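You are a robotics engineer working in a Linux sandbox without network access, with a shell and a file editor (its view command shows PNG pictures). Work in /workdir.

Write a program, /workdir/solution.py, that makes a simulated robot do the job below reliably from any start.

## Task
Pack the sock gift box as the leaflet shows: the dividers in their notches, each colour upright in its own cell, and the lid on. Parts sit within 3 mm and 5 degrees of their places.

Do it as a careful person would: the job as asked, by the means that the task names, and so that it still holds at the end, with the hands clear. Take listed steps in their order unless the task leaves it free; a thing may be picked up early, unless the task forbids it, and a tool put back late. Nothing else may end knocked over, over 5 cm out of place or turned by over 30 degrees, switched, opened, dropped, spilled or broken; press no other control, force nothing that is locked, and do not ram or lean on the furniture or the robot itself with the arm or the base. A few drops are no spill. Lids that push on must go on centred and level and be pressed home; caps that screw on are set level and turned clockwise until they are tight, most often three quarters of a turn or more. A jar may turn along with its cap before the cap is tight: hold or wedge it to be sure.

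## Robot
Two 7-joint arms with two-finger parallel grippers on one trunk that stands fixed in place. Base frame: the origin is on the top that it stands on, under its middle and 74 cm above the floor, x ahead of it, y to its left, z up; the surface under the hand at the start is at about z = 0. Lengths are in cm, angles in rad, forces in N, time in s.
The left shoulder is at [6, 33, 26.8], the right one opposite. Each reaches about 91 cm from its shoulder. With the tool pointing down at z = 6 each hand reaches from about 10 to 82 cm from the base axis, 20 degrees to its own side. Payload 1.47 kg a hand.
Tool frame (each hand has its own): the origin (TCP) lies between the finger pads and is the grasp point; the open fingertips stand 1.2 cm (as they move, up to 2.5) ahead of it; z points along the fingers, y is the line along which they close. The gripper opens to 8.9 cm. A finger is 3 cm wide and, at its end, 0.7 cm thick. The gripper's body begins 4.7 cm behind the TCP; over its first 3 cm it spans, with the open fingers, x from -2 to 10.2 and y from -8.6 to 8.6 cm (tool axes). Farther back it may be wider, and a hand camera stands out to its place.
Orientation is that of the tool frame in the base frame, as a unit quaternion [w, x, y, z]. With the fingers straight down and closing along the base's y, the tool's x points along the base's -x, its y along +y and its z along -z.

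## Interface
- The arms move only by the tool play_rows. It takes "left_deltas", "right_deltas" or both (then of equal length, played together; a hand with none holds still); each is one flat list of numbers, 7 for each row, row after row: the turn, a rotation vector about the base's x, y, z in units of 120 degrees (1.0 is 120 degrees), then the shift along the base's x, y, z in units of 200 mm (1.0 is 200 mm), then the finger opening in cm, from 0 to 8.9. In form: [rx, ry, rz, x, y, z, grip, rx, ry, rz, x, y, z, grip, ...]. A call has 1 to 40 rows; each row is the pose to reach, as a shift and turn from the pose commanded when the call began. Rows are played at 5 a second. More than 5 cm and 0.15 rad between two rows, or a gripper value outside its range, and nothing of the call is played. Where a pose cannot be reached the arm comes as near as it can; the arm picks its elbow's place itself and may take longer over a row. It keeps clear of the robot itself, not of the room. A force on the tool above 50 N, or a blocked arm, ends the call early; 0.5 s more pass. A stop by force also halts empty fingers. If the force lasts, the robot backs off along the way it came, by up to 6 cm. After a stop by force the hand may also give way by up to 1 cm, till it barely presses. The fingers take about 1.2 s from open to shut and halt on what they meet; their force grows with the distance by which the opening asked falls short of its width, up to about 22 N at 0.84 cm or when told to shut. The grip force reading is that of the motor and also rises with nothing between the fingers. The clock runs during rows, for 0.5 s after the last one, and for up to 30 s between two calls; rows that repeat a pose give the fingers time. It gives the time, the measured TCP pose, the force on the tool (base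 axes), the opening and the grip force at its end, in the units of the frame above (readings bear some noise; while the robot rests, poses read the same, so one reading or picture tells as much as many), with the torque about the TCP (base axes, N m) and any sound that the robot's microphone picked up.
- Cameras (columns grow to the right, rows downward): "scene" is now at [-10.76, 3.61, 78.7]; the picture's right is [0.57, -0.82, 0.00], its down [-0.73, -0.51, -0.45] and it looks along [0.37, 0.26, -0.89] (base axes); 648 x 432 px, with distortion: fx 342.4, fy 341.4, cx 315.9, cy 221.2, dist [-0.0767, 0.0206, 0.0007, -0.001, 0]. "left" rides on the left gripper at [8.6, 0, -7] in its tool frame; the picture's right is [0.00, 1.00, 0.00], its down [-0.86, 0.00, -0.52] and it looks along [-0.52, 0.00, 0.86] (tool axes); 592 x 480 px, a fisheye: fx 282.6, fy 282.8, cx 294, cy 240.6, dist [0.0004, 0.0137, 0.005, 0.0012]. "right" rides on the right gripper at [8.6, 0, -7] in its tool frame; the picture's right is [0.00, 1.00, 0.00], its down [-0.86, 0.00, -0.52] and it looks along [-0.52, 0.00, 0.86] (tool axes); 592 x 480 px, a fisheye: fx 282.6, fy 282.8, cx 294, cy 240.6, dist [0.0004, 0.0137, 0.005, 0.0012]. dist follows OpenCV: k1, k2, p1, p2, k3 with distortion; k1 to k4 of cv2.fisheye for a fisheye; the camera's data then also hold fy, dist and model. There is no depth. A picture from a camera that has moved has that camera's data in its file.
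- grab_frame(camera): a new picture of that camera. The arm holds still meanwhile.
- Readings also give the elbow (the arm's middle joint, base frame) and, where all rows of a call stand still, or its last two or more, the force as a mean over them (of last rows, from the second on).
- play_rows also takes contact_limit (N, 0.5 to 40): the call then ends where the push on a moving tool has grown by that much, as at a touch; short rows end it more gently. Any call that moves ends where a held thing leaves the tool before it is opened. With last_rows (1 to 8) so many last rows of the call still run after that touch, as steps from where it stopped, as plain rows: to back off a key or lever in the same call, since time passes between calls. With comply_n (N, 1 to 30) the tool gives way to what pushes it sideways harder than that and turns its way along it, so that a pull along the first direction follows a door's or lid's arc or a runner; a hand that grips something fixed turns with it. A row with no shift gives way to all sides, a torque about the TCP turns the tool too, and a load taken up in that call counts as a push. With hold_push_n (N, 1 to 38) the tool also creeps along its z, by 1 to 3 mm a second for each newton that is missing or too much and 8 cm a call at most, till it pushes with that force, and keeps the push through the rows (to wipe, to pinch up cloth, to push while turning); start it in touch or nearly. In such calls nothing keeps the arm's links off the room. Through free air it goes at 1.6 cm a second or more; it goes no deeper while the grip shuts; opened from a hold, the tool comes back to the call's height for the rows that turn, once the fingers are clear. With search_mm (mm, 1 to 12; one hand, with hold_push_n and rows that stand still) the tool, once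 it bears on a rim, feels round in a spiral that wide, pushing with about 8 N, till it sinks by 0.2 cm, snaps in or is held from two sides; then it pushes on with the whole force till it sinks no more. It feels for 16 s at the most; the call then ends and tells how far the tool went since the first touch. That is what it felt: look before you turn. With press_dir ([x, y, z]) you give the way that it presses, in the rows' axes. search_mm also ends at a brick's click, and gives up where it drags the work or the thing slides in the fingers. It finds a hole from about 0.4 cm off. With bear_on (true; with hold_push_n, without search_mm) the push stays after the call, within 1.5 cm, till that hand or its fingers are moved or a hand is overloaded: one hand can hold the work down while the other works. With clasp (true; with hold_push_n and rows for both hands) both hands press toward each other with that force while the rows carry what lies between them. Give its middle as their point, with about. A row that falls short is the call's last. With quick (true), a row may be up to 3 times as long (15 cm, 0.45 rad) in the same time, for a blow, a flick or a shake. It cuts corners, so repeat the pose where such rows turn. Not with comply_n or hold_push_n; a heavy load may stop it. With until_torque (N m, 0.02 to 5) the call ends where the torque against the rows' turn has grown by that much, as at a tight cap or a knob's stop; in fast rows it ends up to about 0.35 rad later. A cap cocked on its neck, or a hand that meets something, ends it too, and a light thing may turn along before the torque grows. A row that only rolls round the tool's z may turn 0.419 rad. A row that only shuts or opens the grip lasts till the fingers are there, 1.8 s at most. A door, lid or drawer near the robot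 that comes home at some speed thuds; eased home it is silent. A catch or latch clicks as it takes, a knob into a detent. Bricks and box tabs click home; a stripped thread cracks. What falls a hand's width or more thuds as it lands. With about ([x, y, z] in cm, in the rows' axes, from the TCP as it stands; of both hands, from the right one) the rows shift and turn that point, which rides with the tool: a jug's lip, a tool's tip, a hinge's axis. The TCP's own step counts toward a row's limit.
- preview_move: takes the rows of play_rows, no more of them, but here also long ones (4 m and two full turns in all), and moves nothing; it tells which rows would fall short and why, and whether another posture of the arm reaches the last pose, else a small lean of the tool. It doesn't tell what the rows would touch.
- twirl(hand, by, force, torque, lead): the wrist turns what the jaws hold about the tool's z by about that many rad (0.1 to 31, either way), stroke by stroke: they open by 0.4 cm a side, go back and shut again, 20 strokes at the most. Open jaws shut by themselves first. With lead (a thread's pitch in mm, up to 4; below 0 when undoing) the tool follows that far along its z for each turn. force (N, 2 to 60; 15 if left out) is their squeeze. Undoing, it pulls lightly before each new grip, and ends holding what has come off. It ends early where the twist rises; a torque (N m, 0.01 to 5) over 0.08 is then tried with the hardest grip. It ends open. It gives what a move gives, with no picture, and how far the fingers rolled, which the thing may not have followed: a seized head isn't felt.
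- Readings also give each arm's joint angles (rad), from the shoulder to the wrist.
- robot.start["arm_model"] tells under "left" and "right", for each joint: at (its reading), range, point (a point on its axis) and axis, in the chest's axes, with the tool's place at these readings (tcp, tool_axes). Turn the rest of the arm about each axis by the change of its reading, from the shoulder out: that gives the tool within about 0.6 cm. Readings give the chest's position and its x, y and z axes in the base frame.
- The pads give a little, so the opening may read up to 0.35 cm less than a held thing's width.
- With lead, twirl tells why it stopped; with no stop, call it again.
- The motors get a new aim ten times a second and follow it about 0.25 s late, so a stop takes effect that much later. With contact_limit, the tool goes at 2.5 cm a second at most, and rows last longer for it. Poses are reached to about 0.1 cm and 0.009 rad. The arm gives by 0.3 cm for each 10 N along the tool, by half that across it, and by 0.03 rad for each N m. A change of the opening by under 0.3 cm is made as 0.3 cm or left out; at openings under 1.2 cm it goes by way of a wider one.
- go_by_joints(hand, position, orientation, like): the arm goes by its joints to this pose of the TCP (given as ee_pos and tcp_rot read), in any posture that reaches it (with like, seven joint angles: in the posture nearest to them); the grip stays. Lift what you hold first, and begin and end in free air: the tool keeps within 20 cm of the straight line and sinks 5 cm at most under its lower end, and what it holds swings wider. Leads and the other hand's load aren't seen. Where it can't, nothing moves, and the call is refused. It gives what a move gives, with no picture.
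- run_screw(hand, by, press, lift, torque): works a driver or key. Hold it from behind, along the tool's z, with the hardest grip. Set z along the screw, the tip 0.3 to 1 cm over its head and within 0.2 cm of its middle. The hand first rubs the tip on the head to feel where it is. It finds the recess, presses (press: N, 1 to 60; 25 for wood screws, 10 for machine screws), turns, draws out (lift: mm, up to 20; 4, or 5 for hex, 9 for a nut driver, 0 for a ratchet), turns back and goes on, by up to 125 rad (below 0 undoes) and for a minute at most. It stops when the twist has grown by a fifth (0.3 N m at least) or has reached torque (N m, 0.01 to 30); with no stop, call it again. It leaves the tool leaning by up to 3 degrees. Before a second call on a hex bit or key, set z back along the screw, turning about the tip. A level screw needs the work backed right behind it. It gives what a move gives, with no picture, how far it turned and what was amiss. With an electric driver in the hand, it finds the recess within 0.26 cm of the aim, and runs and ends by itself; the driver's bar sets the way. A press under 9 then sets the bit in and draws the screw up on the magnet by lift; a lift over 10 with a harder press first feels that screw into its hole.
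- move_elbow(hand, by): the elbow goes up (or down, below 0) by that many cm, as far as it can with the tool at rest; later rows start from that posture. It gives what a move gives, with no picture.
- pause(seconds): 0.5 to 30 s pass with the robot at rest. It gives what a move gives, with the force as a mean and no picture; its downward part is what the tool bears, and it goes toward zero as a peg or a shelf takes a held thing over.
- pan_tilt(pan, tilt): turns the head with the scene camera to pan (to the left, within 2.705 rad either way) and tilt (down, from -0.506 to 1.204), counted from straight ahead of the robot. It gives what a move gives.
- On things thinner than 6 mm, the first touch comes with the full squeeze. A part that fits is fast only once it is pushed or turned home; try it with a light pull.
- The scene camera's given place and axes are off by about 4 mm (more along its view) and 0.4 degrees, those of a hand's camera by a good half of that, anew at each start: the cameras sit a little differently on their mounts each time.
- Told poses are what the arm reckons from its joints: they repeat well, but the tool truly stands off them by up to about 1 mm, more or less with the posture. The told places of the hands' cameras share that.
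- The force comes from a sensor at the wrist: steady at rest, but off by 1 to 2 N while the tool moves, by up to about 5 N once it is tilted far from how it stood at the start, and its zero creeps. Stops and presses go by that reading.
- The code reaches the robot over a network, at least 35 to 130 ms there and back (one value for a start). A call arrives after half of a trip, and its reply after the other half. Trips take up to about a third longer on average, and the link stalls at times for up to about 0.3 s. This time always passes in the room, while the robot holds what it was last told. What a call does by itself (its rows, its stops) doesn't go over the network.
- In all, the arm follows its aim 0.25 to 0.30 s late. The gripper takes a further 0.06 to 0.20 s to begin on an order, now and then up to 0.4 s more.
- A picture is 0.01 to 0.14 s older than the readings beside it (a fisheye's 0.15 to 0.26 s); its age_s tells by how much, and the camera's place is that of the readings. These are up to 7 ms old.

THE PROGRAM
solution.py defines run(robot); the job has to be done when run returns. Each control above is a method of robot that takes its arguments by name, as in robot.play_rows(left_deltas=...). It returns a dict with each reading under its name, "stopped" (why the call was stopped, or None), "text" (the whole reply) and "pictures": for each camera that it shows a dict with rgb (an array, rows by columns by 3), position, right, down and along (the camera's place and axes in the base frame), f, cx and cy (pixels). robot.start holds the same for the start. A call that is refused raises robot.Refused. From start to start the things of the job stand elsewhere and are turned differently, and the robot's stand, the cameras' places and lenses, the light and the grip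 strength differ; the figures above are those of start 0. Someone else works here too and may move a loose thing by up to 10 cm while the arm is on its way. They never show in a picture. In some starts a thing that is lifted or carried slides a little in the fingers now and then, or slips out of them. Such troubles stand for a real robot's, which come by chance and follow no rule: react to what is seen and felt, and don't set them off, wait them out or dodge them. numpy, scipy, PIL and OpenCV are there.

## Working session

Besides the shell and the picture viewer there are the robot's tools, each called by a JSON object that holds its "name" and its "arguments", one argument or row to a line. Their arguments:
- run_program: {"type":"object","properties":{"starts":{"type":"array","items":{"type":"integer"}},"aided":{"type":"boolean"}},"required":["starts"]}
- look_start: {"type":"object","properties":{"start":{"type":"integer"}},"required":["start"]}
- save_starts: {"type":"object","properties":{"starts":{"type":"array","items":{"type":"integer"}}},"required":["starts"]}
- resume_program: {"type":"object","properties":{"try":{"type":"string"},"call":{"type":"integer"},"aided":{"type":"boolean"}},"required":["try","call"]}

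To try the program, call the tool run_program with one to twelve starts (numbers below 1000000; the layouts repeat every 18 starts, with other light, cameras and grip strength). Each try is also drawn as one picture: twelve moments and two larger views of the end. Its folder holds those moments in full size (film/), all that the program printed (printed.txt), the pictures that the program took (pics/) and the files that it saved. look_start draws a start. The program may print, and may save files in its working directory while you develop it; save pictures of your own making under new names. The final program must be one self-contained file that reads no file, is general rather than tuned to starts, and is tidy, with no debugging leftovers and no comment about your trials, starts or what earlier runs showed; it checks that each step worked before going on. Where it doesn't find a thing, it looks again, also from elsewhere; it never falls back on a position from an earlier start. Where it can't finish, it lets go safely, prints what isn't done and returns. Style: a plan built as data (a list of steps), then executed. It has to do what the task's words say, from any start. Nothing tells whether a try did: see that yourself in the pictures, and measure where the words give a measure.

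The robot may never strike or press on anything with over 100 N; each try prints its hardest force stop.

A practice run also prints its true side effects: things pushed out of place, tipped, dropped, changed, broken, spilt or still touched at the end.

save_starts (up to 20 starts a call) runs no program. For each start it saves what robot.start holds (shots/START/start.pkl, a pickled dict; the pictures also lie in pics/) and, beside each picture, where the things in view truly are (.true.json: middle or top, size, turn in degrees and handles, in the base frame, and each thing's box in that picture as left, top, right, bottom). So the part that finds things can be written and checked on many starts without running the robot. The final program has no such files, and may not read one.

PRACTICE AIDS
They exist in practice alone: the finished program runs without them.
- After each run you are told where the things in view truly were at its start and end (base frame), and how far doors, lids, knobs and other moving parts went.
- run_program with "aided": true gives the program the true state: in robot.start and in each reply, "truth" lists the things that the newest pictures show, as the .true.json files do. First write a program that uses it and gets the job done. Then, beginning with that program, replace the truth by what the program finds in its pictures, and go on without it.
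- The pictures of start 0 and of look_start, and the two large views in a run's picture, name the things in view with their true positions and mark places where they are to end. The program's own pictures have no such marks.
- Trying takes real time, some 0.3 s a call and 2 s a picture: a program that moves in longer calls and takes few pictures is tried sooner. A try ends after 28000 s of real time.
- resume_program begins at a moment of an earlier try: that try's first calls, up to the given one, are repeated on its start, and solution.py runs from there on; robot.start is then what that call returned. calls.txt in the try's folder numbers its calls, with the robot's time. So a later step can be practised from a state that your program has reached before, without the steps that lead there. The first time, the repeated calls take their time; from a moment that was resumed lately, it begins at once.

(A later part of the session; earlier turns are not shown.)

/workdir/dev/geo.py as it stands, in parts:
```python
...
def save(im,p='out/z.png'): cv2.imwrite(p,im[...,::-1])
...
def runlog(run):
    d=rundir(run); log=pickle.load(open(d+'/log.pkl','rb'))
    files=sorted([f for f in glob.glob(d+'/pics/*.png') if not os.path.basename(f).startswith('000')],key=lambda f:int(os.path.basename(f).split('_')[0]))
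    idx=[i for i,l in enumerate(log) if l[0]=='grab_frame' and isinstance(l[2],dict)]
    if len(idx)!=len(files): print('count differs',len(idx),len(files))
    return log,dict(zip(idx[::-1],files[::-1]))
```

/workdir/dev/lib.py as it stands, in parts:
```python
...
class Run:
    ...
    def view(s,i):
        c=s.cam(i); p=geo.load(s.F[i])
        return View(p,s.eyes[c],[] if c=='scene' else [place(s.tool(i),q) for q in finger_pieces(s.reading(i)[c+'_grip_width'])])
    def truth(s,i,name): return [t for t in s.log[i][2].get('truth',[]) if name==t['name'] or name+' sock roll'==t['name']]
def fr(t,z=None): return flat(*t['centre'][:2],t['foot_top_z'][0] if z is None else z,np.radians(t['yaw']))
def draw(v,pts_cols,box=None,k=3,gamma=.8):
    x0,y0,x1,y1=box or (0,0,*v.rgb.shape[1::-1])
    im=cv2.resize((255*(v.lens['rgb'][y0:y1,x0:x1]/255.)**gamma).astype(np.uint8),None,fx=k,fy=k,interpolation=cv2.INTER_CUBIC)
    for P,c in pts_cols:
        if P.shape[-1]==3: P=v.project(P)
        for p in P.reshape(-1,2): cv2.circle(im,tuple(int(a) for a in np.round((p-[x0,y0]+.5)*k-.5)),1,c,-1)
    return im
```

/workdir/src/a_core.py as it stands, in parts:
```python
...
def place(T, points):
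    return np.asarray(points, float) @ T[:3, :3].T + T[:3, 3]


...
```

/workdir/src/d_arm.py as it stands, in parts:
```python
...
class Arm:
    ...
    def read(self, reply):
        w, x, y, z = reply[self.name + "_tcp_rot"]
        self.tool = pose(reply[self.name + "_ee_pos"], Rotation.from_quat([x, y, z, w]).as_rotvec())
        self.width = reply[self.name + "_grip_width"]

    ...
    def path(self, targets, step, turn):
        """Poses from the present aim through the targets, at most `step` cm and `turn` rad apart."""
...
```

```bash
cd /workdir && cat src/d_arm.py dev/nom.py src/z_dev.py
```

```text
# ------------------------------------------------------------------ the arms


class Trouble(Exception):
    """Something did not go as planned; the step looks afresh and tries again."""


class Arm:
    """One arm. It moves in polar coordinates round its own base, so that the wrist never has to wind past its stop.

    `reach` is the range of the wrist's distance from the base, `twist` the middle of the range of the hand's
    heading, counted from the direction in which the arm points."""

    def __init__(self, robot, name, reach, twist, rest):
        self.robot, self.name, self.reach, self.twist = robot, name, reach, twist
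        self.base = np.add(robot.start["arm_model"][name]["point"][0], robot.start["chest position"])[:2]
        self.rest = self.from_polar([*rest, twist, 0, 0])
        self.eye = Eye()
        self.read(robot.start)
        self.aim, self.opening = self.tool, WIDE

    def read(self, reply):
        w, x, y, z = reply[self.name + "_tcp_rot"]
        self.tool = pose(reply[self.name + "_ee_pos"], Rotation.from_quat([x, y, z, w]).as_rotvec())
        self.width = reply[self.name + "_grip_width"]

    def polar(self, tool):
        """Distance, direction, height, heading from that direction, and lean about two axes."""
        dx, dy = tool[:2, 3] - self.base
        direction = np.arctan2(dy, dx)
        turn = tool @ inverse(tool_down(0, 0, 0))
        heading = np.arctan2(turn[1, 0] - turn[0, 1], turn[0, 0] + turn[1, 1])
        lean = turn_of(flat(0, 0, 0, -heading) @ turn)[:2]
        return np.array([np.hypot(dx, dy), direction, tool[2, 3], self.twist + wrap(heading - direction - self.twist), *lean])

    def from_polar(self, p):
        x, y = self.base + p[0] * np.array([np.cos(p[1]), np.sin(p[1])])
        return flat(x, y, p[2], p[1] + p[3]) @ pose(turn=(p[4], p[5], 0)) @ tool_down(0, 0, 0)

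    def strain(self, tool):
        """How awkward a pose is for the arm: 0 if easy, infinite if out of reach."""
        distance = np.linalg.norm(place(tool, -WRIST * Z)[:2] - self.base)
        spare = min(distance - self.reach[0], self.reach[1] - distance)
        wound = abs(self.polar(tool)[3] - self.twist)
        if spare < 0 or wound > 2.9:
            return np.inf
        return max(0, 1 - spare / 3) + max(0, wound - 2.2)

    def path(self, targets, step, turn):
        """Poses from the present aim through the targets, at most `step` cm and `turn` rad apart."""
        poses, a = [], self.polar(self.aim)
        for b in map(self.polar, targets):
            d = b - a
            length = np.linalg.norm([d[0], d[1] * max(a[0], b[0]), d[2]])
            angle = np.hypot(d[1] + d[3], np.hypot(d[4], d[5])) + abs(d[1] + d[3]) * np.hypot(d[4], d[5]) / 4
            count = int(np.ceil(max(length / step, angle / turn, 1)))
            poses += [self.from_polar(a + d * k / count) for k in range(1, count + 1)]
            a = b
        return poses

    def rows(self, poses):
        values = [[*turn_of(T @ inverse(self.aim)) / np.radians(120), *(T[:3, 3] - self.aim[:3, 3]) / 20, self.opening]
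                  for T in poses]
        return {self.name + "_deltas": np.ravel(values).tolist()}

    def reaches(self, *targets):
        """Whether the robot itself reckons that it can pass through these poses."""
        reply = self.robot.preview_move(**self.rows(self.path(targets, 25, 0.9)))
        return "fall short" not in reply["text"]

    def move(self, *targets, step=3.5, touch=None):
        """Moves through the targets and comes to rest; with `touch` (N) only until it meets something.
        Tells whether it arrived."""
        poses = self.path(targets, step, 0.12)
        poses += poses[-1:] * 2
        while poses:
            count = 40 if all(apart(T, self.aim)[1] < 2.8 for T in poses[:40]) else 23
            part, poses = poses[:count], poses[count:]
            reply = self.robot.play_rows(**self.rows(part), **({"contact_limit": touch} if touch else {}))
            self.read(reply)
            if reply["stopped"] or any("out of reach" in key for key in reply):
                row = min(part, key=lambda T: apart(T, self.tool)[0])
                on_line = touch and apart(row, self.tool)[0] < 0.5
                self.aim = raised(row, self.tool[2, 3] - row[2, 3]) if on_line else self.tool
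                return False
            self.aim = part[-1]
        if len(targets) > 1:
            self.aim = between(self.aim, self.tool, 0.25)
        return True

    def over(self, target, height):
        """The way to a pose: up to that height, across, and down."""
        return [raised(T, max(0, height - T[2, 3])) for T in (self.aim, target)] + [target]

    def travel(self, target, height=CLEAR):
        if not self.move(*self.over(target, height)):
            raise Trouble(f"the {self.name} arm was stopped on its way")

    def set_opening(self, opening):
        self.opening = opening
        self.move(self.aim)

    def take_posture(self, target, joints):
        x, y, z, w = Rotation.from_matrix(target[:3, :3]).as_quat()
        self.read(self.robot.go_by_joints(hand=self.name, position=target[:3, 3].tolist(),
                                          orientation=[float(v) for v in (w, x, y, z)], like=joints))
        self.aim = target if apart(target, self.tool)[0] < 0.3 else self.tool

    def look(self):
        picture = self.robot.grab_frame(camera=self.name)["pictures"][self.name]
        return View(picture, self.eye, [place(self.tool, piece) for piece in finger_pieces(self.width)])


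class Part:
    def __init__(self, name, seat): self.name, self.seat, self.pose, self.home = name, seat, None, False
    def solids(self): return [] if self.pose is None else [(self.pose, *self.shape)]

class Divider(Part):
    nudges = [(x, 0) for x in (0, .12, -.12, .25, -.25, .4, -.4)]
    opening, release, width, hover, approach = 2.2, 2.0, 0.3, 5.5, 4.6
    def __init__(self, name, seat, length):
        super().__init__(name, seat); self.length = length; self.shape = (length / 2, 0.15, 0, 3.8)
        self.turns = [flat(0, 0, 0, a) for a in (0, np.pi)]
    def grips(self):
        offs = [(0, .2), (-2, 0), (2, .5), (-4, .5), (4, .8)] if self.length > 20 else [(2.9, 0), (3.7, .3), (-2.9, 1), (-3.7, 1.2)]
        return [(c + 4 * abs(l), t @ tool_down(o, 0, 4.5, 0, l)) for t in self.turns for o, c in offs for l in (0, .26, -.26)]
    def fit(self, view, guess): return fit_divider(view, guess, self.length)
    def find(self, view, taken, area): return find_divider(view, self.length, taken, area)

class Roll(Part):
    nudges = [(0, 0), (.3, 0), (-.3, 0), (0, .3), (0, -.3)]
    opening, release, width, hover, approach = 7.2, 5.7, 4.8, 6.5, 7.0
    shape = (0, 0, 2.4, 6.2)
    turns = [flat(0, 0, 0, a) for a in np.radians(np.arange(0, 360, 15))]
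    def grips(self): return [(4 * abs(l), t @ tool_down(0, 0, 6.5, 0, l)) for t in self.turns for l in (0, .26, -.26)]
    def fit(self, view, guess): return fit_roll(view, guess, self.name, guess[2, 3] + 3.6)
    def find(self, view, taken, area): return find_roll(view, self.name, taken, area)

class Lid(Part):
    nudges = [(0, 0), (.2, 0), (-.2, 0), (0, .2), (0, -.2)]
    opening, release, width, hover, approach = 7.0, 6.5, 4.0, 6.0, 4.2
    shape = (12.2, 6.4, 0, 4.4)
    turns = [flat(0, 0, 0, a) for a in (0, np.pi)]
    def grips(self): return [(0, t @ tool_down(0, 0, 6.9, np.pi / 2)) for t in self.turns]
    def fit(self, view, guess): return fit_lid(view, guess)
    def find(self, view, taken, area): return find_lid(view, area)

def clearance(points, solids):
    d = np.full(len(points), np.inf)
    for T, hu, hv, r, top in solids:
        q = place(inverse(T), points)
        a, b = off_rectangle(q[:, 0], q[:, 1], hu, hv) - r, q[:, 2] - top
        d = np.minimum(d, np.hypot(np.maximum(a, 0), np.maximum(b, 0)) + np.minimum(np.maximum(a, b), 0))
    return d.min()

class Packer:
    def __init__(s, robot, parts):
        s.robot, s.parts, s.box = robot, parts, None
        s.left = Arm(robot, 'left', (13, 49), np.radians(-25), (30, np.radians(80), 22))
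        s.right = Arm(robot, 'right', (24, 69), -np.pi, (32, np.radians(-15), 28))
        s.arms = s.left, s.right; s.eye = Eye()
        s.fixed = [(flat(*a.base), 0, 0, 6, 40) for a in s.arms] + [(flat(0, 0), 0, 0, 4, 80)]
    def say(s, *a): print(len(s.robot._log), *a)
    def prepare(s):
        for a in s.arms:
            a.move(raised(a.aim, max(0, 33 - a.aim[2, 3])))
        s.right.take_posture(raised(s.right.rest, 5), [-.26, -.3, 0, 2.2, 0, 1.3, 0])
        s.left.take_posture(tool_down(12, 68, 33), [-1.4, -.3, 0, 2.2, 0, 1.3, 1.7])
        s.left.take_posture(s.left.rest, [-1.4, 0, 0, 2.4, 2.8, -.9, 0])
        s.robot.pan_tilt(pan=.4, tilt=1.1)
        v = s.overview(); s.box = find_box(v)
        if s.box is None:
            s.left.travel(tool_down(30, 30, 22)); s.box = find_box(s.left.look())
        s.box = nearest_turn(s.box, -np.pi / 2)
        for a in s.arms[::-1]: s.calibrate(a)
    def overview(s): return View(s.robot.grab_frame(camera='scene')['pictures']['scene'], s.eye)
    def use(s, arm):
        for a in s.arms:
            if a is not arm and np.linalg.norm(a.aim[:2, 3] - a.rest[:2, 3]) > 1: a.travel(a.rest)
    def calibrate(s, arm):
        s.use(arm); r, az = arm.polar(s.box)[:2]; r = np.clip(r, arm.reach[0] + 7, arm.reach[1] - 7); V = []
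        for z, t in (13, -1.4), (21, 0), (13, 0), (13, 1.4):
            arm.travel(arm.from_polar([r, az, z, arm.twist + t, 0, 0]), 13); v = arm.look()
            s.see_box(v); V.append(v)
        B = s.box
        ev = [rim_evidence(v, lambda x, v=v: (place(level_change(B, x), RIM_OUTLINE), v.camera(x[3:]))) for v in V]
        x = fit(ev, [1, 1, .1, .3, .3, .3, .005, .005, .005], (10, 7, 4, 2, 2))
        s.say('calib', arm.name, (x * 10), [(int(e.hits(x).sum()), int(e.inside.sum())) for e in ev])
        arm.eye.mount = x[3:]; s.box = level_change(B, x)
    def see_box(s, v):
        B = fit_box(v, s.box)
        if B is None:
            B = find_box(v, (s.box[:2, 3], (26, 26))); s.say('box sought', None if B is None else B[:2, 3], s.box[:2, 3])
        if B is None: raise Trouble('box not seen')
        s.box = nearest_turn(B, -np.pi / 2)
    def taken(s, part):
        return [(s.box, *BOX_HALF, 0.5)] + [(p.pose, *p.shape[:3]) for p in s.parts if isinstance(p, Lid) and p is not part and p.pose is not None]
    def survey(s):
        v = s.overview()
        for p in s.parts[::-1]:
            if not p.home and not isinstance(p, Divider):
                T = p.find(v, s.taken(p), WORK_AREA)
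                if T is not None:
                    if p.pose is not None and apart(T, p.pose)[0] > 1.5: s.say('moved', p.name, p.pose[:2, 3], T[:2, 3])
                    p.pose = T
    def locate(s, part):
        if not isinstance(part, Divider):
            s.use(None if part.pose is None else s.last); s.survey()
            if part.pose is not None: return
        s.use(s.left)
        for T in tool_down(24, 54, 21), tool_down(24, 56, 21, np.pi / 2), tool_down(34, 50, 21), tool_down(30, 25, 21), tool_down(30, 5, 21, -.5):
            s.left.travel(T); part.pose = part.find(s.left.look(), s.taken(part), WORK_AREA)
            if part.pose is not None: return
        raise Trouble(part.name + ' not found')
    def solids(s, part):
        return s.fixed + [(s.box, *BOX_HALF, 0, RIM)] * isinstance(part, Roll) + [x for p in s.parts if p is not part for x in
                ([(s.box @ p.seat, *p.shape)] if p.home else p.solids()) if not (p.home and isinstance(p, Divider))]
    def cost(s, arm, tool, opening, solids):
        c = arm.strain(tool)
        if c == np.inf: return c
        body = place(tool, HAND_BODY); room = clearance(place(tool, np.vstack(finger_pieces(opening))), solids); big = clearance(body, solids)
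        if min(room, big) < 0: return np.inf
        return c + 3 * max(0, .8 - room) + .3 * max(0, 3 - big) + .4 * max(0, body[:, 0].max() - 43)
    def ways(s, part, goal, arms):
        sol = s.solids(part); out = []
        for arm in arms:
            picks = sorted([(c + s.cost(arm, part.pose @ g, part.opening, sol), k, g) for k, (c, g) in enumerate(part.grips())])
            for c, k, g in picks[:30]:
                if c == np.inf: break
                for t in part.turns:
                    d = s.cost(arm, goal @ t @ g, part.release, sol)
                    if d < np.inf: out.append((c + d + .1 * abs(arm.polar(part.pose @ g)[3] - arm.polar(goal @ t @ g)[3]) + .3 * (arm is s.right), arm, g, t))
        return sorted(out, key=lambda w: w[0])
    def choose(s, part):
        for goal in [None] + ['spot'] * isinstance(part, Roll):
            if goal:
                sol = s.solids(part); c = [flat(x, y) for x in range(16, 41, 2) for y in range(-8, 16, 2) if np.hypot(x - 6, y - 33) < 44]
                goal = max(c, key=lambda T: min(9, clearance(T[None, :3, 3], sol)) - .02 * apart(T, part.pose)[0])
            W = s.ways(part, s.box @ part.seat if goal is None else goal, s.arms if isinstance(part, Roll) else [s.left])
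            for arm in sorted(s.arms, key=lambda a: min([w[0] for w in W if w[1] is a] + [99])):
                for c, _, g, t in [w for w in W if w[1] is arm][:40:8]:
                    s.use(arm); a, b = part.pose @ g, (s.box @ part.seat if goal is None else goal) @ t @ g
                    if arm.reaches(*arm.over(a, CLEAR), raised(a, 8), raised(b, 8), b):
                        s.say(part.name, arm.name, 'cost %.1f' % c, arm.polar(a), arm.polar(b), 'relay' if goal is not None else '')
                        return arm, g, t, goal
                    s.say('preview fails', arm.name, arm.polar(a), arm.polar(b), s.robot._log[-1][2]['text'][:300])
        raise Trouble('no way')
    def pick(s, arm, part, g):
        arm.opening = part.opening; old = part.pose
        arm.travel(raised(part.pose @ g, part.hover), 13); v = arm.look()
        T = part.fit(v, part.pose)
        if T is None:
            T = part.find(v, s.taken(part), (old[:2, 3], (22, 22))); s.say('sought', None if T is None else T[:2, 3], old[:2, 3])
        part.pose = T
        if T is None: raise Trouble('gone')
        if not isinstance(part, Roll): part.pose = T = nearest_turn(T, yaw_of(old))
        else: part.pose = T = flat(*T[:3, 3], yaw_of(old))
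        if apart(T, old)[0] > 2.5: raise Trouble('moved')
        arm.move(raised(T @ g, part.hover - 1))
        if not arm.move(T @ g, step=.5, touch=6): raise Trouble('bump')
        v = arm.look(); T2 = part.fit(v, T); s.say('  at grip', None if T2 is None else (inverse(T) @ T2)[:3, 3])
        arm.set_opening(0)
        if abs(arm.width - part.width) > .2: raise Trouble('width %.2f' % arm.width)
        G = inverse(arm.tool) @ T; arm.look()
        if not arm.move(raised(arm.aim, 1.5), raised(arm.aim, 7.8), step=1): raise Trouble('lift ' + str(s.robot._log[-1][2]['stopped']))
        return G
    def put(s, arm, part, G, t, goal):
        for _ in range(3):
            T = (s.box @ part.seat if goal is None else goal) @ t @ inverse(G)
            arm.travel(raised(T, part.approach), T[2, 3] + 7.4); v = arm.look()
            if goal is not None: break
            old = s.box; s.see_box(v)
            if apart(old, s.box)[0] < 1: break
        T = (s.box @ part.seat if goal is None else goal) @ t @ inverse(G)
        arm.move(raised(T, 4.4 if not isinstance(part, Lid) else 2.2), step=.6, touch=5)
        S = T @ G
        for k, n in enumerate(part.nudges):
            U = S @ pose((*n, 0)) @ inverse(G)
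            if k: arm.move(raised(arm.aim, .3), raised(U, arm.aim[2, 3] + .3 - U[2, 3]), step=.3)
            arm.move(raised(U, -.35), step=.18, touch=4); left = arm.tool[2, 3] - T[2, 3]
            s.say('  seated %.2f' % left, n, (inverse(S) @ arm.tool @ G)[:2, 3])
            if left < .3: break
        if left > .3:
            arm.look(); arm.move(raised(T, part.approach)); arm.look(); raise SystemExit('blocked')
        arm.set_opening(part.release); arm.move(raised(arm.aim, 7), step=1.2); v = arm.look()
        if goal is None:
            s.see_box(v); part.home = True; F = part.fit(v, s.box @ part.seat)
            s.say('  check', None if F is None else (inverse(s.box @ part.seat) @ F)[:2, 3])
        else: part.pose = goal

def run(robot):
    parts = [Divider('long divider', flat(0, 0, FLOOR), 23.5)] + [Divider('short divider', flat(x, 0, FLOOR, np.pi / 2), 11.9) for x in (-PITCH, 0, PITCH)]
    for y, row in (.5, ('red', 'orange', 'yellow', 'green')), (-.5, ('white', 'blue', 'pink', 'purple')):
        parts += [Roll(c, flat((k - 1.5) * PITCH, y * PITCH, FLOOR)) for k, c in enumerate(row)]
    parts.append(Lid('lid', flat(0, 0, SHOULDER)))
    p = Packer(robot, parts); p.prepare(); _pickle.dump({c: (e.mount, e.table) for c, e in dict(left=p.left.eye, right=p.right.eye, scene=p.eye).items()}, open('eyes.pkl', 'wb')); p.last = None; p.survey()
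    for part in parts:
        for attempt in range(4):
            arm = None
            try:
                p.locate(part); arm, g, t, goal = p.choose(part); p.last = arm
                p.put(arm, part, p.pick(arm, part, g), t, goal)
            except Trouble as e:
                last = [l[2] for l in robot._log if l[0] == 'play_rows'][-1]
                p.say('TROUBLE', part.name, e, last['stopped'], [k for k in last if 'reach' in k], last.get('sound'))
                if arm:
                    arm.look(); p.overview()
                    if arm.opening == 0 and arm.width > .15: return
                    arm.set_opening(part.opening); arm.move(raised(arm.aim, max(0, 17 - arm.aim[2, 3]))); arm.look()
            except SystemExit: return
            if part.home: break
        else: return
    p.use(None); p.overview()


# ---- development only
import pickle as _pickle, time as _time
class _Logged:
    def __init__(s, robot):
        s._r, s.start, s.Refused, s._log = robot, robot.start, robot.Refused, []
        s.truth = {}
        if 'arm_model' not in s.start:
            s.start = dict(robot.pause(seconds=0.5), arm_model={h: dict(point=[[6, y, -26.8]]) for h, y in (('left', 33), ('right', -33))})
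        s._note('start', {}, s.start)
    def _note(s, name, kw, rep):
        s._log.append((name, kw, {k: ({c: {a: b for a, b in p.items() if a != 'rgb'} for c, p in v.items()} if k == 'pictures' else v) for k, v in rep.items()}))
        if rep.get('truth'): s.truth = rep['truth']
    def __getattr__(s, name):
        def call(**kw):
            try:
                rep = getattr(s._r, name)(**kw)
            except s.Refused as e:
                s._log.append((name, kw, str(e))); raise
            s._note(name, kw, rep)
            return rep
        return call
_run = run
def run(robot):
    np.set_printoptions(precision=2, suppress=True, linewidth=200)
    r = _Logged(robot)
    try:
        _run(r)
    finally:
        _pickle.dump(r._log, open('log.pkl', 'wb'))
        print('cpu', _time.process_time(), 'calls', len(r._log))
```

```bash
cd /workdir && cat dev/lib.py dev/geo.py dev/calls.py dev/tr.py dev/mont.py dev/exp2.py; ls runs; ls runs/007_start0 runs/007_start0/pics | head -60; cat runs/007_start0/printed.txt
```

```text
import sys; sys.path.insert(0,'dev')
import geo,os,time,collections
exec(open(os.environ.get('SOL','solution.py')).read().split('# ---- development only')[0])
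np.set_printoptions(precision=3,suppress=True,linewidth=220)
class Run:
    def __init__(s,n):
        s.log,s.F=geo.runlog(n); s.eyes={c:Eye() for c in('left','right','scene')}; s.dir=geo.rundir(n)
        if os.path.exists(s.dir+'/eyes.pkl'):
            for c,(m,t) in geo.pickle.load(open(s.dir+'/eyes.pkl','rb')).items(): s.eyes[c].mount,s.eyes[c].table=m,t
        else:
            for c in s.eyes: View(geo.load(s.dir+f'/pics/000_{c}.png'),s.eyes[c])
    def reading(s,i):
        while not(isinstance(s.log[i][2],dict) and 'left_ee_pos' in s.log[i][2]): i-=1
        return s.log[i][2]
    def cam(s,i): return s.log[i][1]['camera']
    def tool(s,i,h=None):
        h=h or s.cam(i); r=s.reading(i); return pose(r[h+'_ee_pos'],Rotation.from_quat(r[h+'_tcp_rot'],scalar_first=True).as_rotvec())
    def view(s,i):
        c=s.cam(i); p=geo.load(s.F[i])
        return View(p,s.eyes[c],[] if c=='scene' else [place(s.tool(i),q) for q in finger_pieces(s.reading(i)[c+'_grip_width'])])
    def truth(s,i,name): return [t for t in s.log[i][2].get('truth',[]) if name==t['name'] or name+' sock roll'==t['name']]
def fr(t,z=None): return flat(*t['centre'][:2],t['foot_top_z'][0] if z is None else z,np.radians(t['yaw']))
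def draw(v,pts_cols,box=None,k=3,gamma=.8):
    x0,y0,x1,y1=box or (0,0,*v.rgb.shape[1::-1])
    im=cv2.resize((255*(v.lens['rgb'][y0:y1,x0:x1]/255.)**gamma).astype(np.uint8),None,fx=k,fy=k,interpolation=cv2.INTER_CUBIC)
    for P,c in pts_cols:
        if P.shape[-1]==3: P=v.project(P)
        for p in P.reshape(-1,2): cv2.circle(im,tuple(int(a) for a in np.round((p-[x0,y0]+.5)*k-.5)),1,c,-1)
    return im
import numpy as np, cv2, json, pickle
def proj(cam,P):
    P=np.asarray(P,float); d=P-np.array(cam['position'])
    x=d@np.array(cam['right']); y=d@np.array(cam['down']); z=d@np.array(cam['along'])
    k=cam['dist']
    if cam['model']=='fisheye':
        r=np.hypot(x,y); th=np.arctan2(r,z); t2=th*th
        td=th*(1+t2*(k[0]+t2*(k[1]+t2*(k[2]+t2*k[3]))))
        s=td/np.maximum(r,1e-9); u,v=x*s,y*s
    else:
        a,b=x/z,y/z; r2=a*a+b*b; s=1+r2*(k[0]+r2*(k[1]+r2*k[4]))
        u=a*s+2*k[2]*a*b+k[3]*(r2+2*a*a); v=b*s+k[2]*(r2+2*b*b)+2*k[3]*a*b
    return np.stack([cam['f']*u+cam['cx'],cam['fy']*v+cam['cy']],-1)
def rect(cam,o,eu,ev,w,h,res):
    u,v=np.meshgrid((np.arange(int(w/res))+.5)*res-w/2,(np.arange(int(h/res))+.5)*res-h/2)
    P=np.array(o)+u[...,None]*np.array(eu)+v[...,None]*np.array(ev)
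    m=proj(cam,P).astype(np.float32)
    return cv2.remap(cam['rgb'],m[...,0],m[...,1],cv2.INTER_CUBIC)
def load(path):
    from PIL import Image
    c=json.load(open(path[:-4]+'.json')); c['rgb']=np.array(Image.open(path).convert('RGB')); return c
def grid(im,w,h,res,step=1):
    im=im.copy()
    for x in np.arange(-int(w/2),w/2,step):
        u=int(round((x+w/2)/res)); cv2.line(im,(u,0),(u,12),(0,255,255),1); cv2.putText(im,f'{x:g}',(u+2,22),0,.35,(0,255,255))
        for y in np.arange(-int(h/2),h/2,step):
            v=int(round((y+h/2)/res)); cv2.circle(im,(u,v),1,(0,255,255),-1)
    for y in np.arange(-int(h/2),h/2,step):
        v=int(round((y+h/2)/res)); cv2.line(im,(0,v),(12,v),(0,255,255),1); cv2.putText(im,f'{y:g}',(14,v+4),0,.35,(0,255,255))
    return im
def save(im,p='out/z.png'): cv2.imwrite(p,im[...,::-1])
def truth(s):
    T={}
    for c in ['scene','left','right']:
        for x in json.load(open(f'shots/{s}/pics/000_{c}.true.json'))['things']: T[(x['name'],tuple(x['centre']))]=x
    return list(T.values())
def start(s): return pickle.load(open(f'shots/{s}/start.pkl','rb'))
import glob, os
def rundir(run):
    a,_,b=str(run).partition('_'); return glob.glob(f'runs/{int(a):03d}_start'+(b or '*'))[0]
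def runlog(run):
    d=rundir(run); log=pickle.load(open(d+'/log.pkl','rb'))
    files=sorted([f for f in glob.glob(d+'/pics/*.png') if not os.path.basename(f).startswith('000')],key=lambda f:int(os.path.basename(f).split('_')[0]))
    idx=[i for i,l in enumerate(log) if l[0]=='grab_frame' and isinstance(l[2],dict)]
    if len(idx)!=len(files): print('count differs',len(idx),len(files))
    return log,dict(zip(idx[::-1],files[::-1]))
import sys,geo,numpy as np
log,F=geo.runlog(sys.argv[1]); a,b=int(sys.argv[2]),int(sys.argv[3])
for i in range(a,min(b+1,len(log))):
    n,kw,r=log[i]
    if not isinstance(r,dict): print(i,n,'REFUSED',r); continue
    h='left' if 'left_deltas' in kw or kw.get('hand')=='left' else 'right'
    if n in('play_rows','go_by_joints','pause'):
        print(i,n[:4],h,len(kw.get(h+'_deltas',[]))//7,'t',r['time'],r[h+'_ee_pos'],'F',r[h+'_contact_force'],'M',r[h+'_moment'],'w',r[h+'_grip_width'],r['stopped'] or '',[(k,r[k]) for k in r if k not in log[0][2] and 'allow' not in k and 'mean force' not in k and k!='truth'] or '', *([r[h+'_joint angles']] if len(sys.argv)>4 else []))
    elif n=='grab_frame': print(i,'pic',kw['camera'])
    else: print(i,n,r['text'][:200])
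import sys,geo
log,F=geo.runlog(sys.argv[1]); a,b=int(sys.argv[2]),int(sys.argv[3]); names=sys.argv[4:]; last={}
for i in range(a,min(b+1,len(log))):
    if log[i][0]=='grab_frame':
        print(i,log[i][1]['camera'],[(t['name'].split()[0],*t['centre'],t['yaw'],t['tilt']) for t in log[i][2].get('truth',[]) if any(n in t['name'] for n in names) and 'lid' not in t['name'] or 'lid' in names and 'lid' in t['name']])
import sys,os
from PIL import Image, ImageDraw
import geo
def mont(files,out,cols=3,scale=1,names=None):
    ims=[Image.open(f).convert('RGB') for f in files]
    w=int(max(i.width for i in ims)*scale); h=int(max(i.height for i in ims)*scale)
    W=Image.new('RGB',(w*min(cols,len(ims)),h*((len(ims)+cols-1)//cols)))
    for k,(i,f) in enumerate(zip(ims,names or files)):
        i=i.resize((int(i.width*scale),int(i.height*scale)),Image.LANCZOS); ImageDraw.Draw(i).text((2,2),f.split('/')[-1],fill=(255,255,0)); W.paste(i,(k%cols*w,k//cols*h))
    W.save(out)
if __name__=='__main__':
    if os.path.exists('out/z.png'): os.remove('out/z.png')
    run,cols,scale=sys.argv[1],int(sys.argv[2]),float(sys.argv[3])
    log,F=geo.runlog(run)
    mont([F[int(n)] for n in sys.argv[4:]],'out/z.png',cols,scale,sys.argv[4:])
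def run(robot):
    p=Packer(robot,[]); L,R=p.arms; L.opening=0; L.look()
    b=[t for t in robot.truth if t['name']=='sock box'][0]['centre']; R.opening=0
    for dx,dy,z,h in (5,-22,18,180),(5,-22,13,160),(10,-19,15,190),(6,-22,23,180):
        R.travel(tool_down(b[0]+dx,b[1]+dy,z,np.radians(h))); R.look()
    R.travel(tool_down(b[0]+5,b[1]-22,18,np.pi))
    for n in (0,.15,-.15,.3,-.3):
        L.move(raised(L.aim,.3)); L.move(pose(n*L.aim[:3,0])@L.aim); L.move(raised(L.aim,4.3-L.aim[2,3]),step=.18,touch=4); print(L.tool[:3,3])
        if L.tool[2,3]<6.8: break
    L.look(); R.look(); L.set_opening(1.5); L.look(); R.look(); L.move(raised(L.aim,6)); L.look()
    print(robot.truth)
002_start3
003_start0
005_start0
006_start0
007_start0
007_start1
007_start2
008_start1
009_start2
runs/007_start0:
calls.txt
eyes.pkl
film
film.png
log.pkl
pics
printed.txt
solution.py

runs/007_start0/pics:
000_left.json
000_left.png
000_right.json
000_right.png
000_scene.json
000_scene.png
009_scene.json
009_scene.png
012_right.json
012_right.png
014_right.json
014_right.png
017_right.json
017_right.png
019_right.json
019_right.png
026_left.json
026_left.png
029_left.json
029_left.png
031_left.json
031_left.png
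034_left.json
034_left.png
035_scene.json
035_scene.png
037_left.json
037_left.png
041_left.json
041_left.png
044_left.json
044_left.png
047_left.json
047_left.png
051_left.json
051_left.png
057_left.json
057_left.png
060_left.json
060_left.png
064_left.json
064_left.png
067_left.json
067_left.png
070_left.json
070_left.png
074_left.json
074_left.png
080_left.json
10 box sought [24.44 30.1 ] [25.52 30.02]
16 calib right [-0.86 -1.35  0.   -0.04 -1.09 -2.22 -0.02  0.01  0.01] [(297, 297), (302, 302), (258, 258), (312, 312)]
27 calib left [ 0.2   0.81 -0.01 -0.95 -0.34  0.79 -0.01  0.01  0.01] [(299, 299), (312, 312), (289, 289), (295, 295)]
31 long divider left cost 0.1 [34.27  1.11  5.7  -2.1   0.    0.  ] [18.81 -0.05  4.9  -1.56  0.    0.  ] 
36   at grip [-0.01  0.04  0.  ]
43   seated -0.00 (0, 0) [-0.01  0.04]
46   check [ 0.   -0.03]
49 short divider left cost 0.1 [31.84  1.19  5.7   0.96  0.    0.  ] [21.97  0.12  4.9  -0.16  0.    0.  ] 
54   at grip [-0.    0.01  0.  ]
61   seated 0.00 (0, 0) [ 0.   -0.04]
64   check [-0.08  0.01]
67 short divider left cost 0.1 [26.58  1.34  5.7   0.81  0.   -0.  ] [21.75 -0.14  4.9   0.1   0.    0.  ] 
72   at grip [-0.   -0.03  0.  ]
79   seated 2.50 (0, 0) [0.02 0.04]
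81   seated 0.82 (0.12, 0) [0.1  0.03]
83   seated 0.83 (-0.12, 0) [-0.16  0.07]
85   seated 0.83 (0.25, 0) [0.24 0.  ]
87   seated 0.91 (-0.25, 0) [-0.26 -0.04]
89   seated 0.84 (0.4, 0) [0.32 0.02]
91   seated 0.76 (-0.4, 0) [-0.42  0.03]
cpu 5.214324077 calls 94
```

View /workdir/start0/pics/000_scene.png

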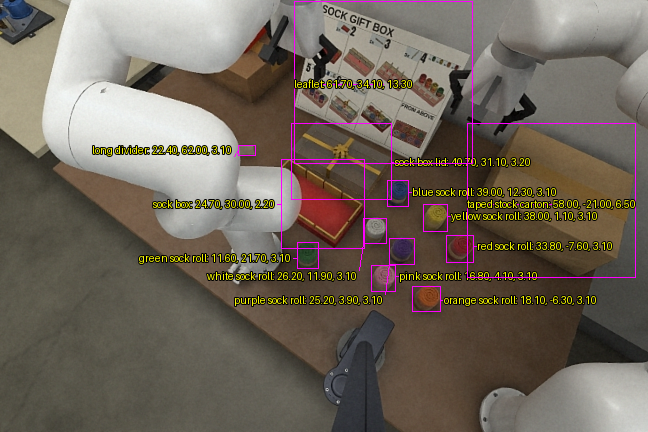

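```bash
cd /workdir && for r in 3 5 6; do echo run $r; python - <<E
import sys; sys.path.insert(0,'dev')
import geo
log,F=geo.runlog('$r')
last=None; out=[]
for i,l in enumerate(log):
    if isinstance(l[2],dict) and 'left_grip_width' in l[2]: last=l[2]
    if l[0]=='grab_frame':
        c=l[1]['camera']
        if c!='scene' and 3.5<last[c+'_grip_width']<5: out.append((i,c[0],last[c+'_grip_width'],last[c+'_ee_pos'][2]))
print(out)
E
done
```

```text
run 3
run 5
[(98, 'l', 4.81, 6.56), (100, 'l', 4.81, 14.61), (105, 'l', 4.81, 12.47), (107, 'l', 4.76, 6.99), (116, 'l', 4.0, 6.89), (118, 'l', 4.0, 14.86), (121, 'l', 4.0, 12.04), (131, 'l', 4.0, 9.7)]
run 6
[]Traceback (most recent call last):
  File "<stdin>", line 3, in <module>
  File "/workdir/dev/geo.py", line 44, in runlog
    idx=[i for i,l in enumerate(log) if l[0]=='grab_frame' and isinstance(l[2],dict)]
                                        ~^^^
KeyError: 0
```

```bash
cd /workdir && python dev/mont.py 5 3 0.9 98 100 105 116 118 121
```

```text
(no output)
```

View /workdir/out/z.png

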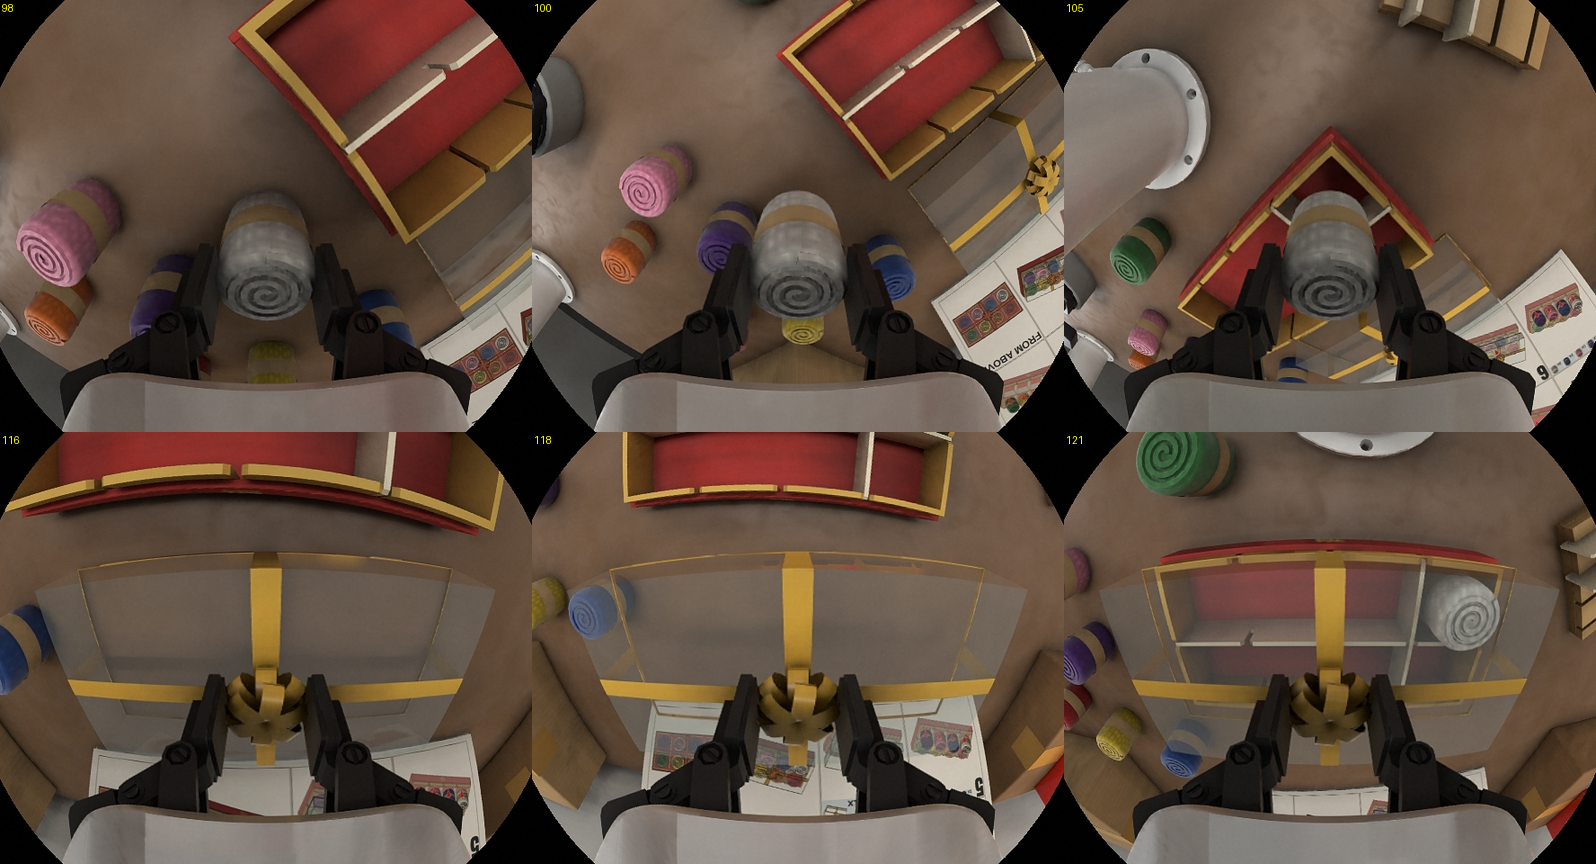

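```bash
cd /workdir && cat > dev/q.py <<'E'
exec(open('dev/lib.py').read())
R=Run(5)
ims=[]
for i in 118,121:
    v=R.view(i); t=R.truth(i,'sock box lid')[0]; print(t)
    T=fr(t)
    P=np.array([[x,y,z] for x in(-12.2,0,12.2) for y in(-6.4,0,6.4) for z in(0,4.4)])
    ims.append(draw(v,[(place(T,P),(0,255,255))],(20,100,580,390),2.5))
geo.save(np.vstack(ims))
E
sed -i 's/k=3,gamma=.8/k=3,gamma=.8/' dev/lib.py; python dev/q.py
```

```text
{'name': 'sock box lid', 'centre': [40.7, 31.1, 11.2], 'size': [24.4, 12.8, 6.4], 'yaw': -89.0, 'tilt': 0, 'foot_top_z': [8.0, 14.4]}
{'name': 'sock box lid', 'centre': [24.8, 30.0, 8.3], 'size': [24.4, 12.8, 6.4], 'yaw': -92.0, 'tilt': 0, 'foot_top_z': [5.1, 11.6]}
```

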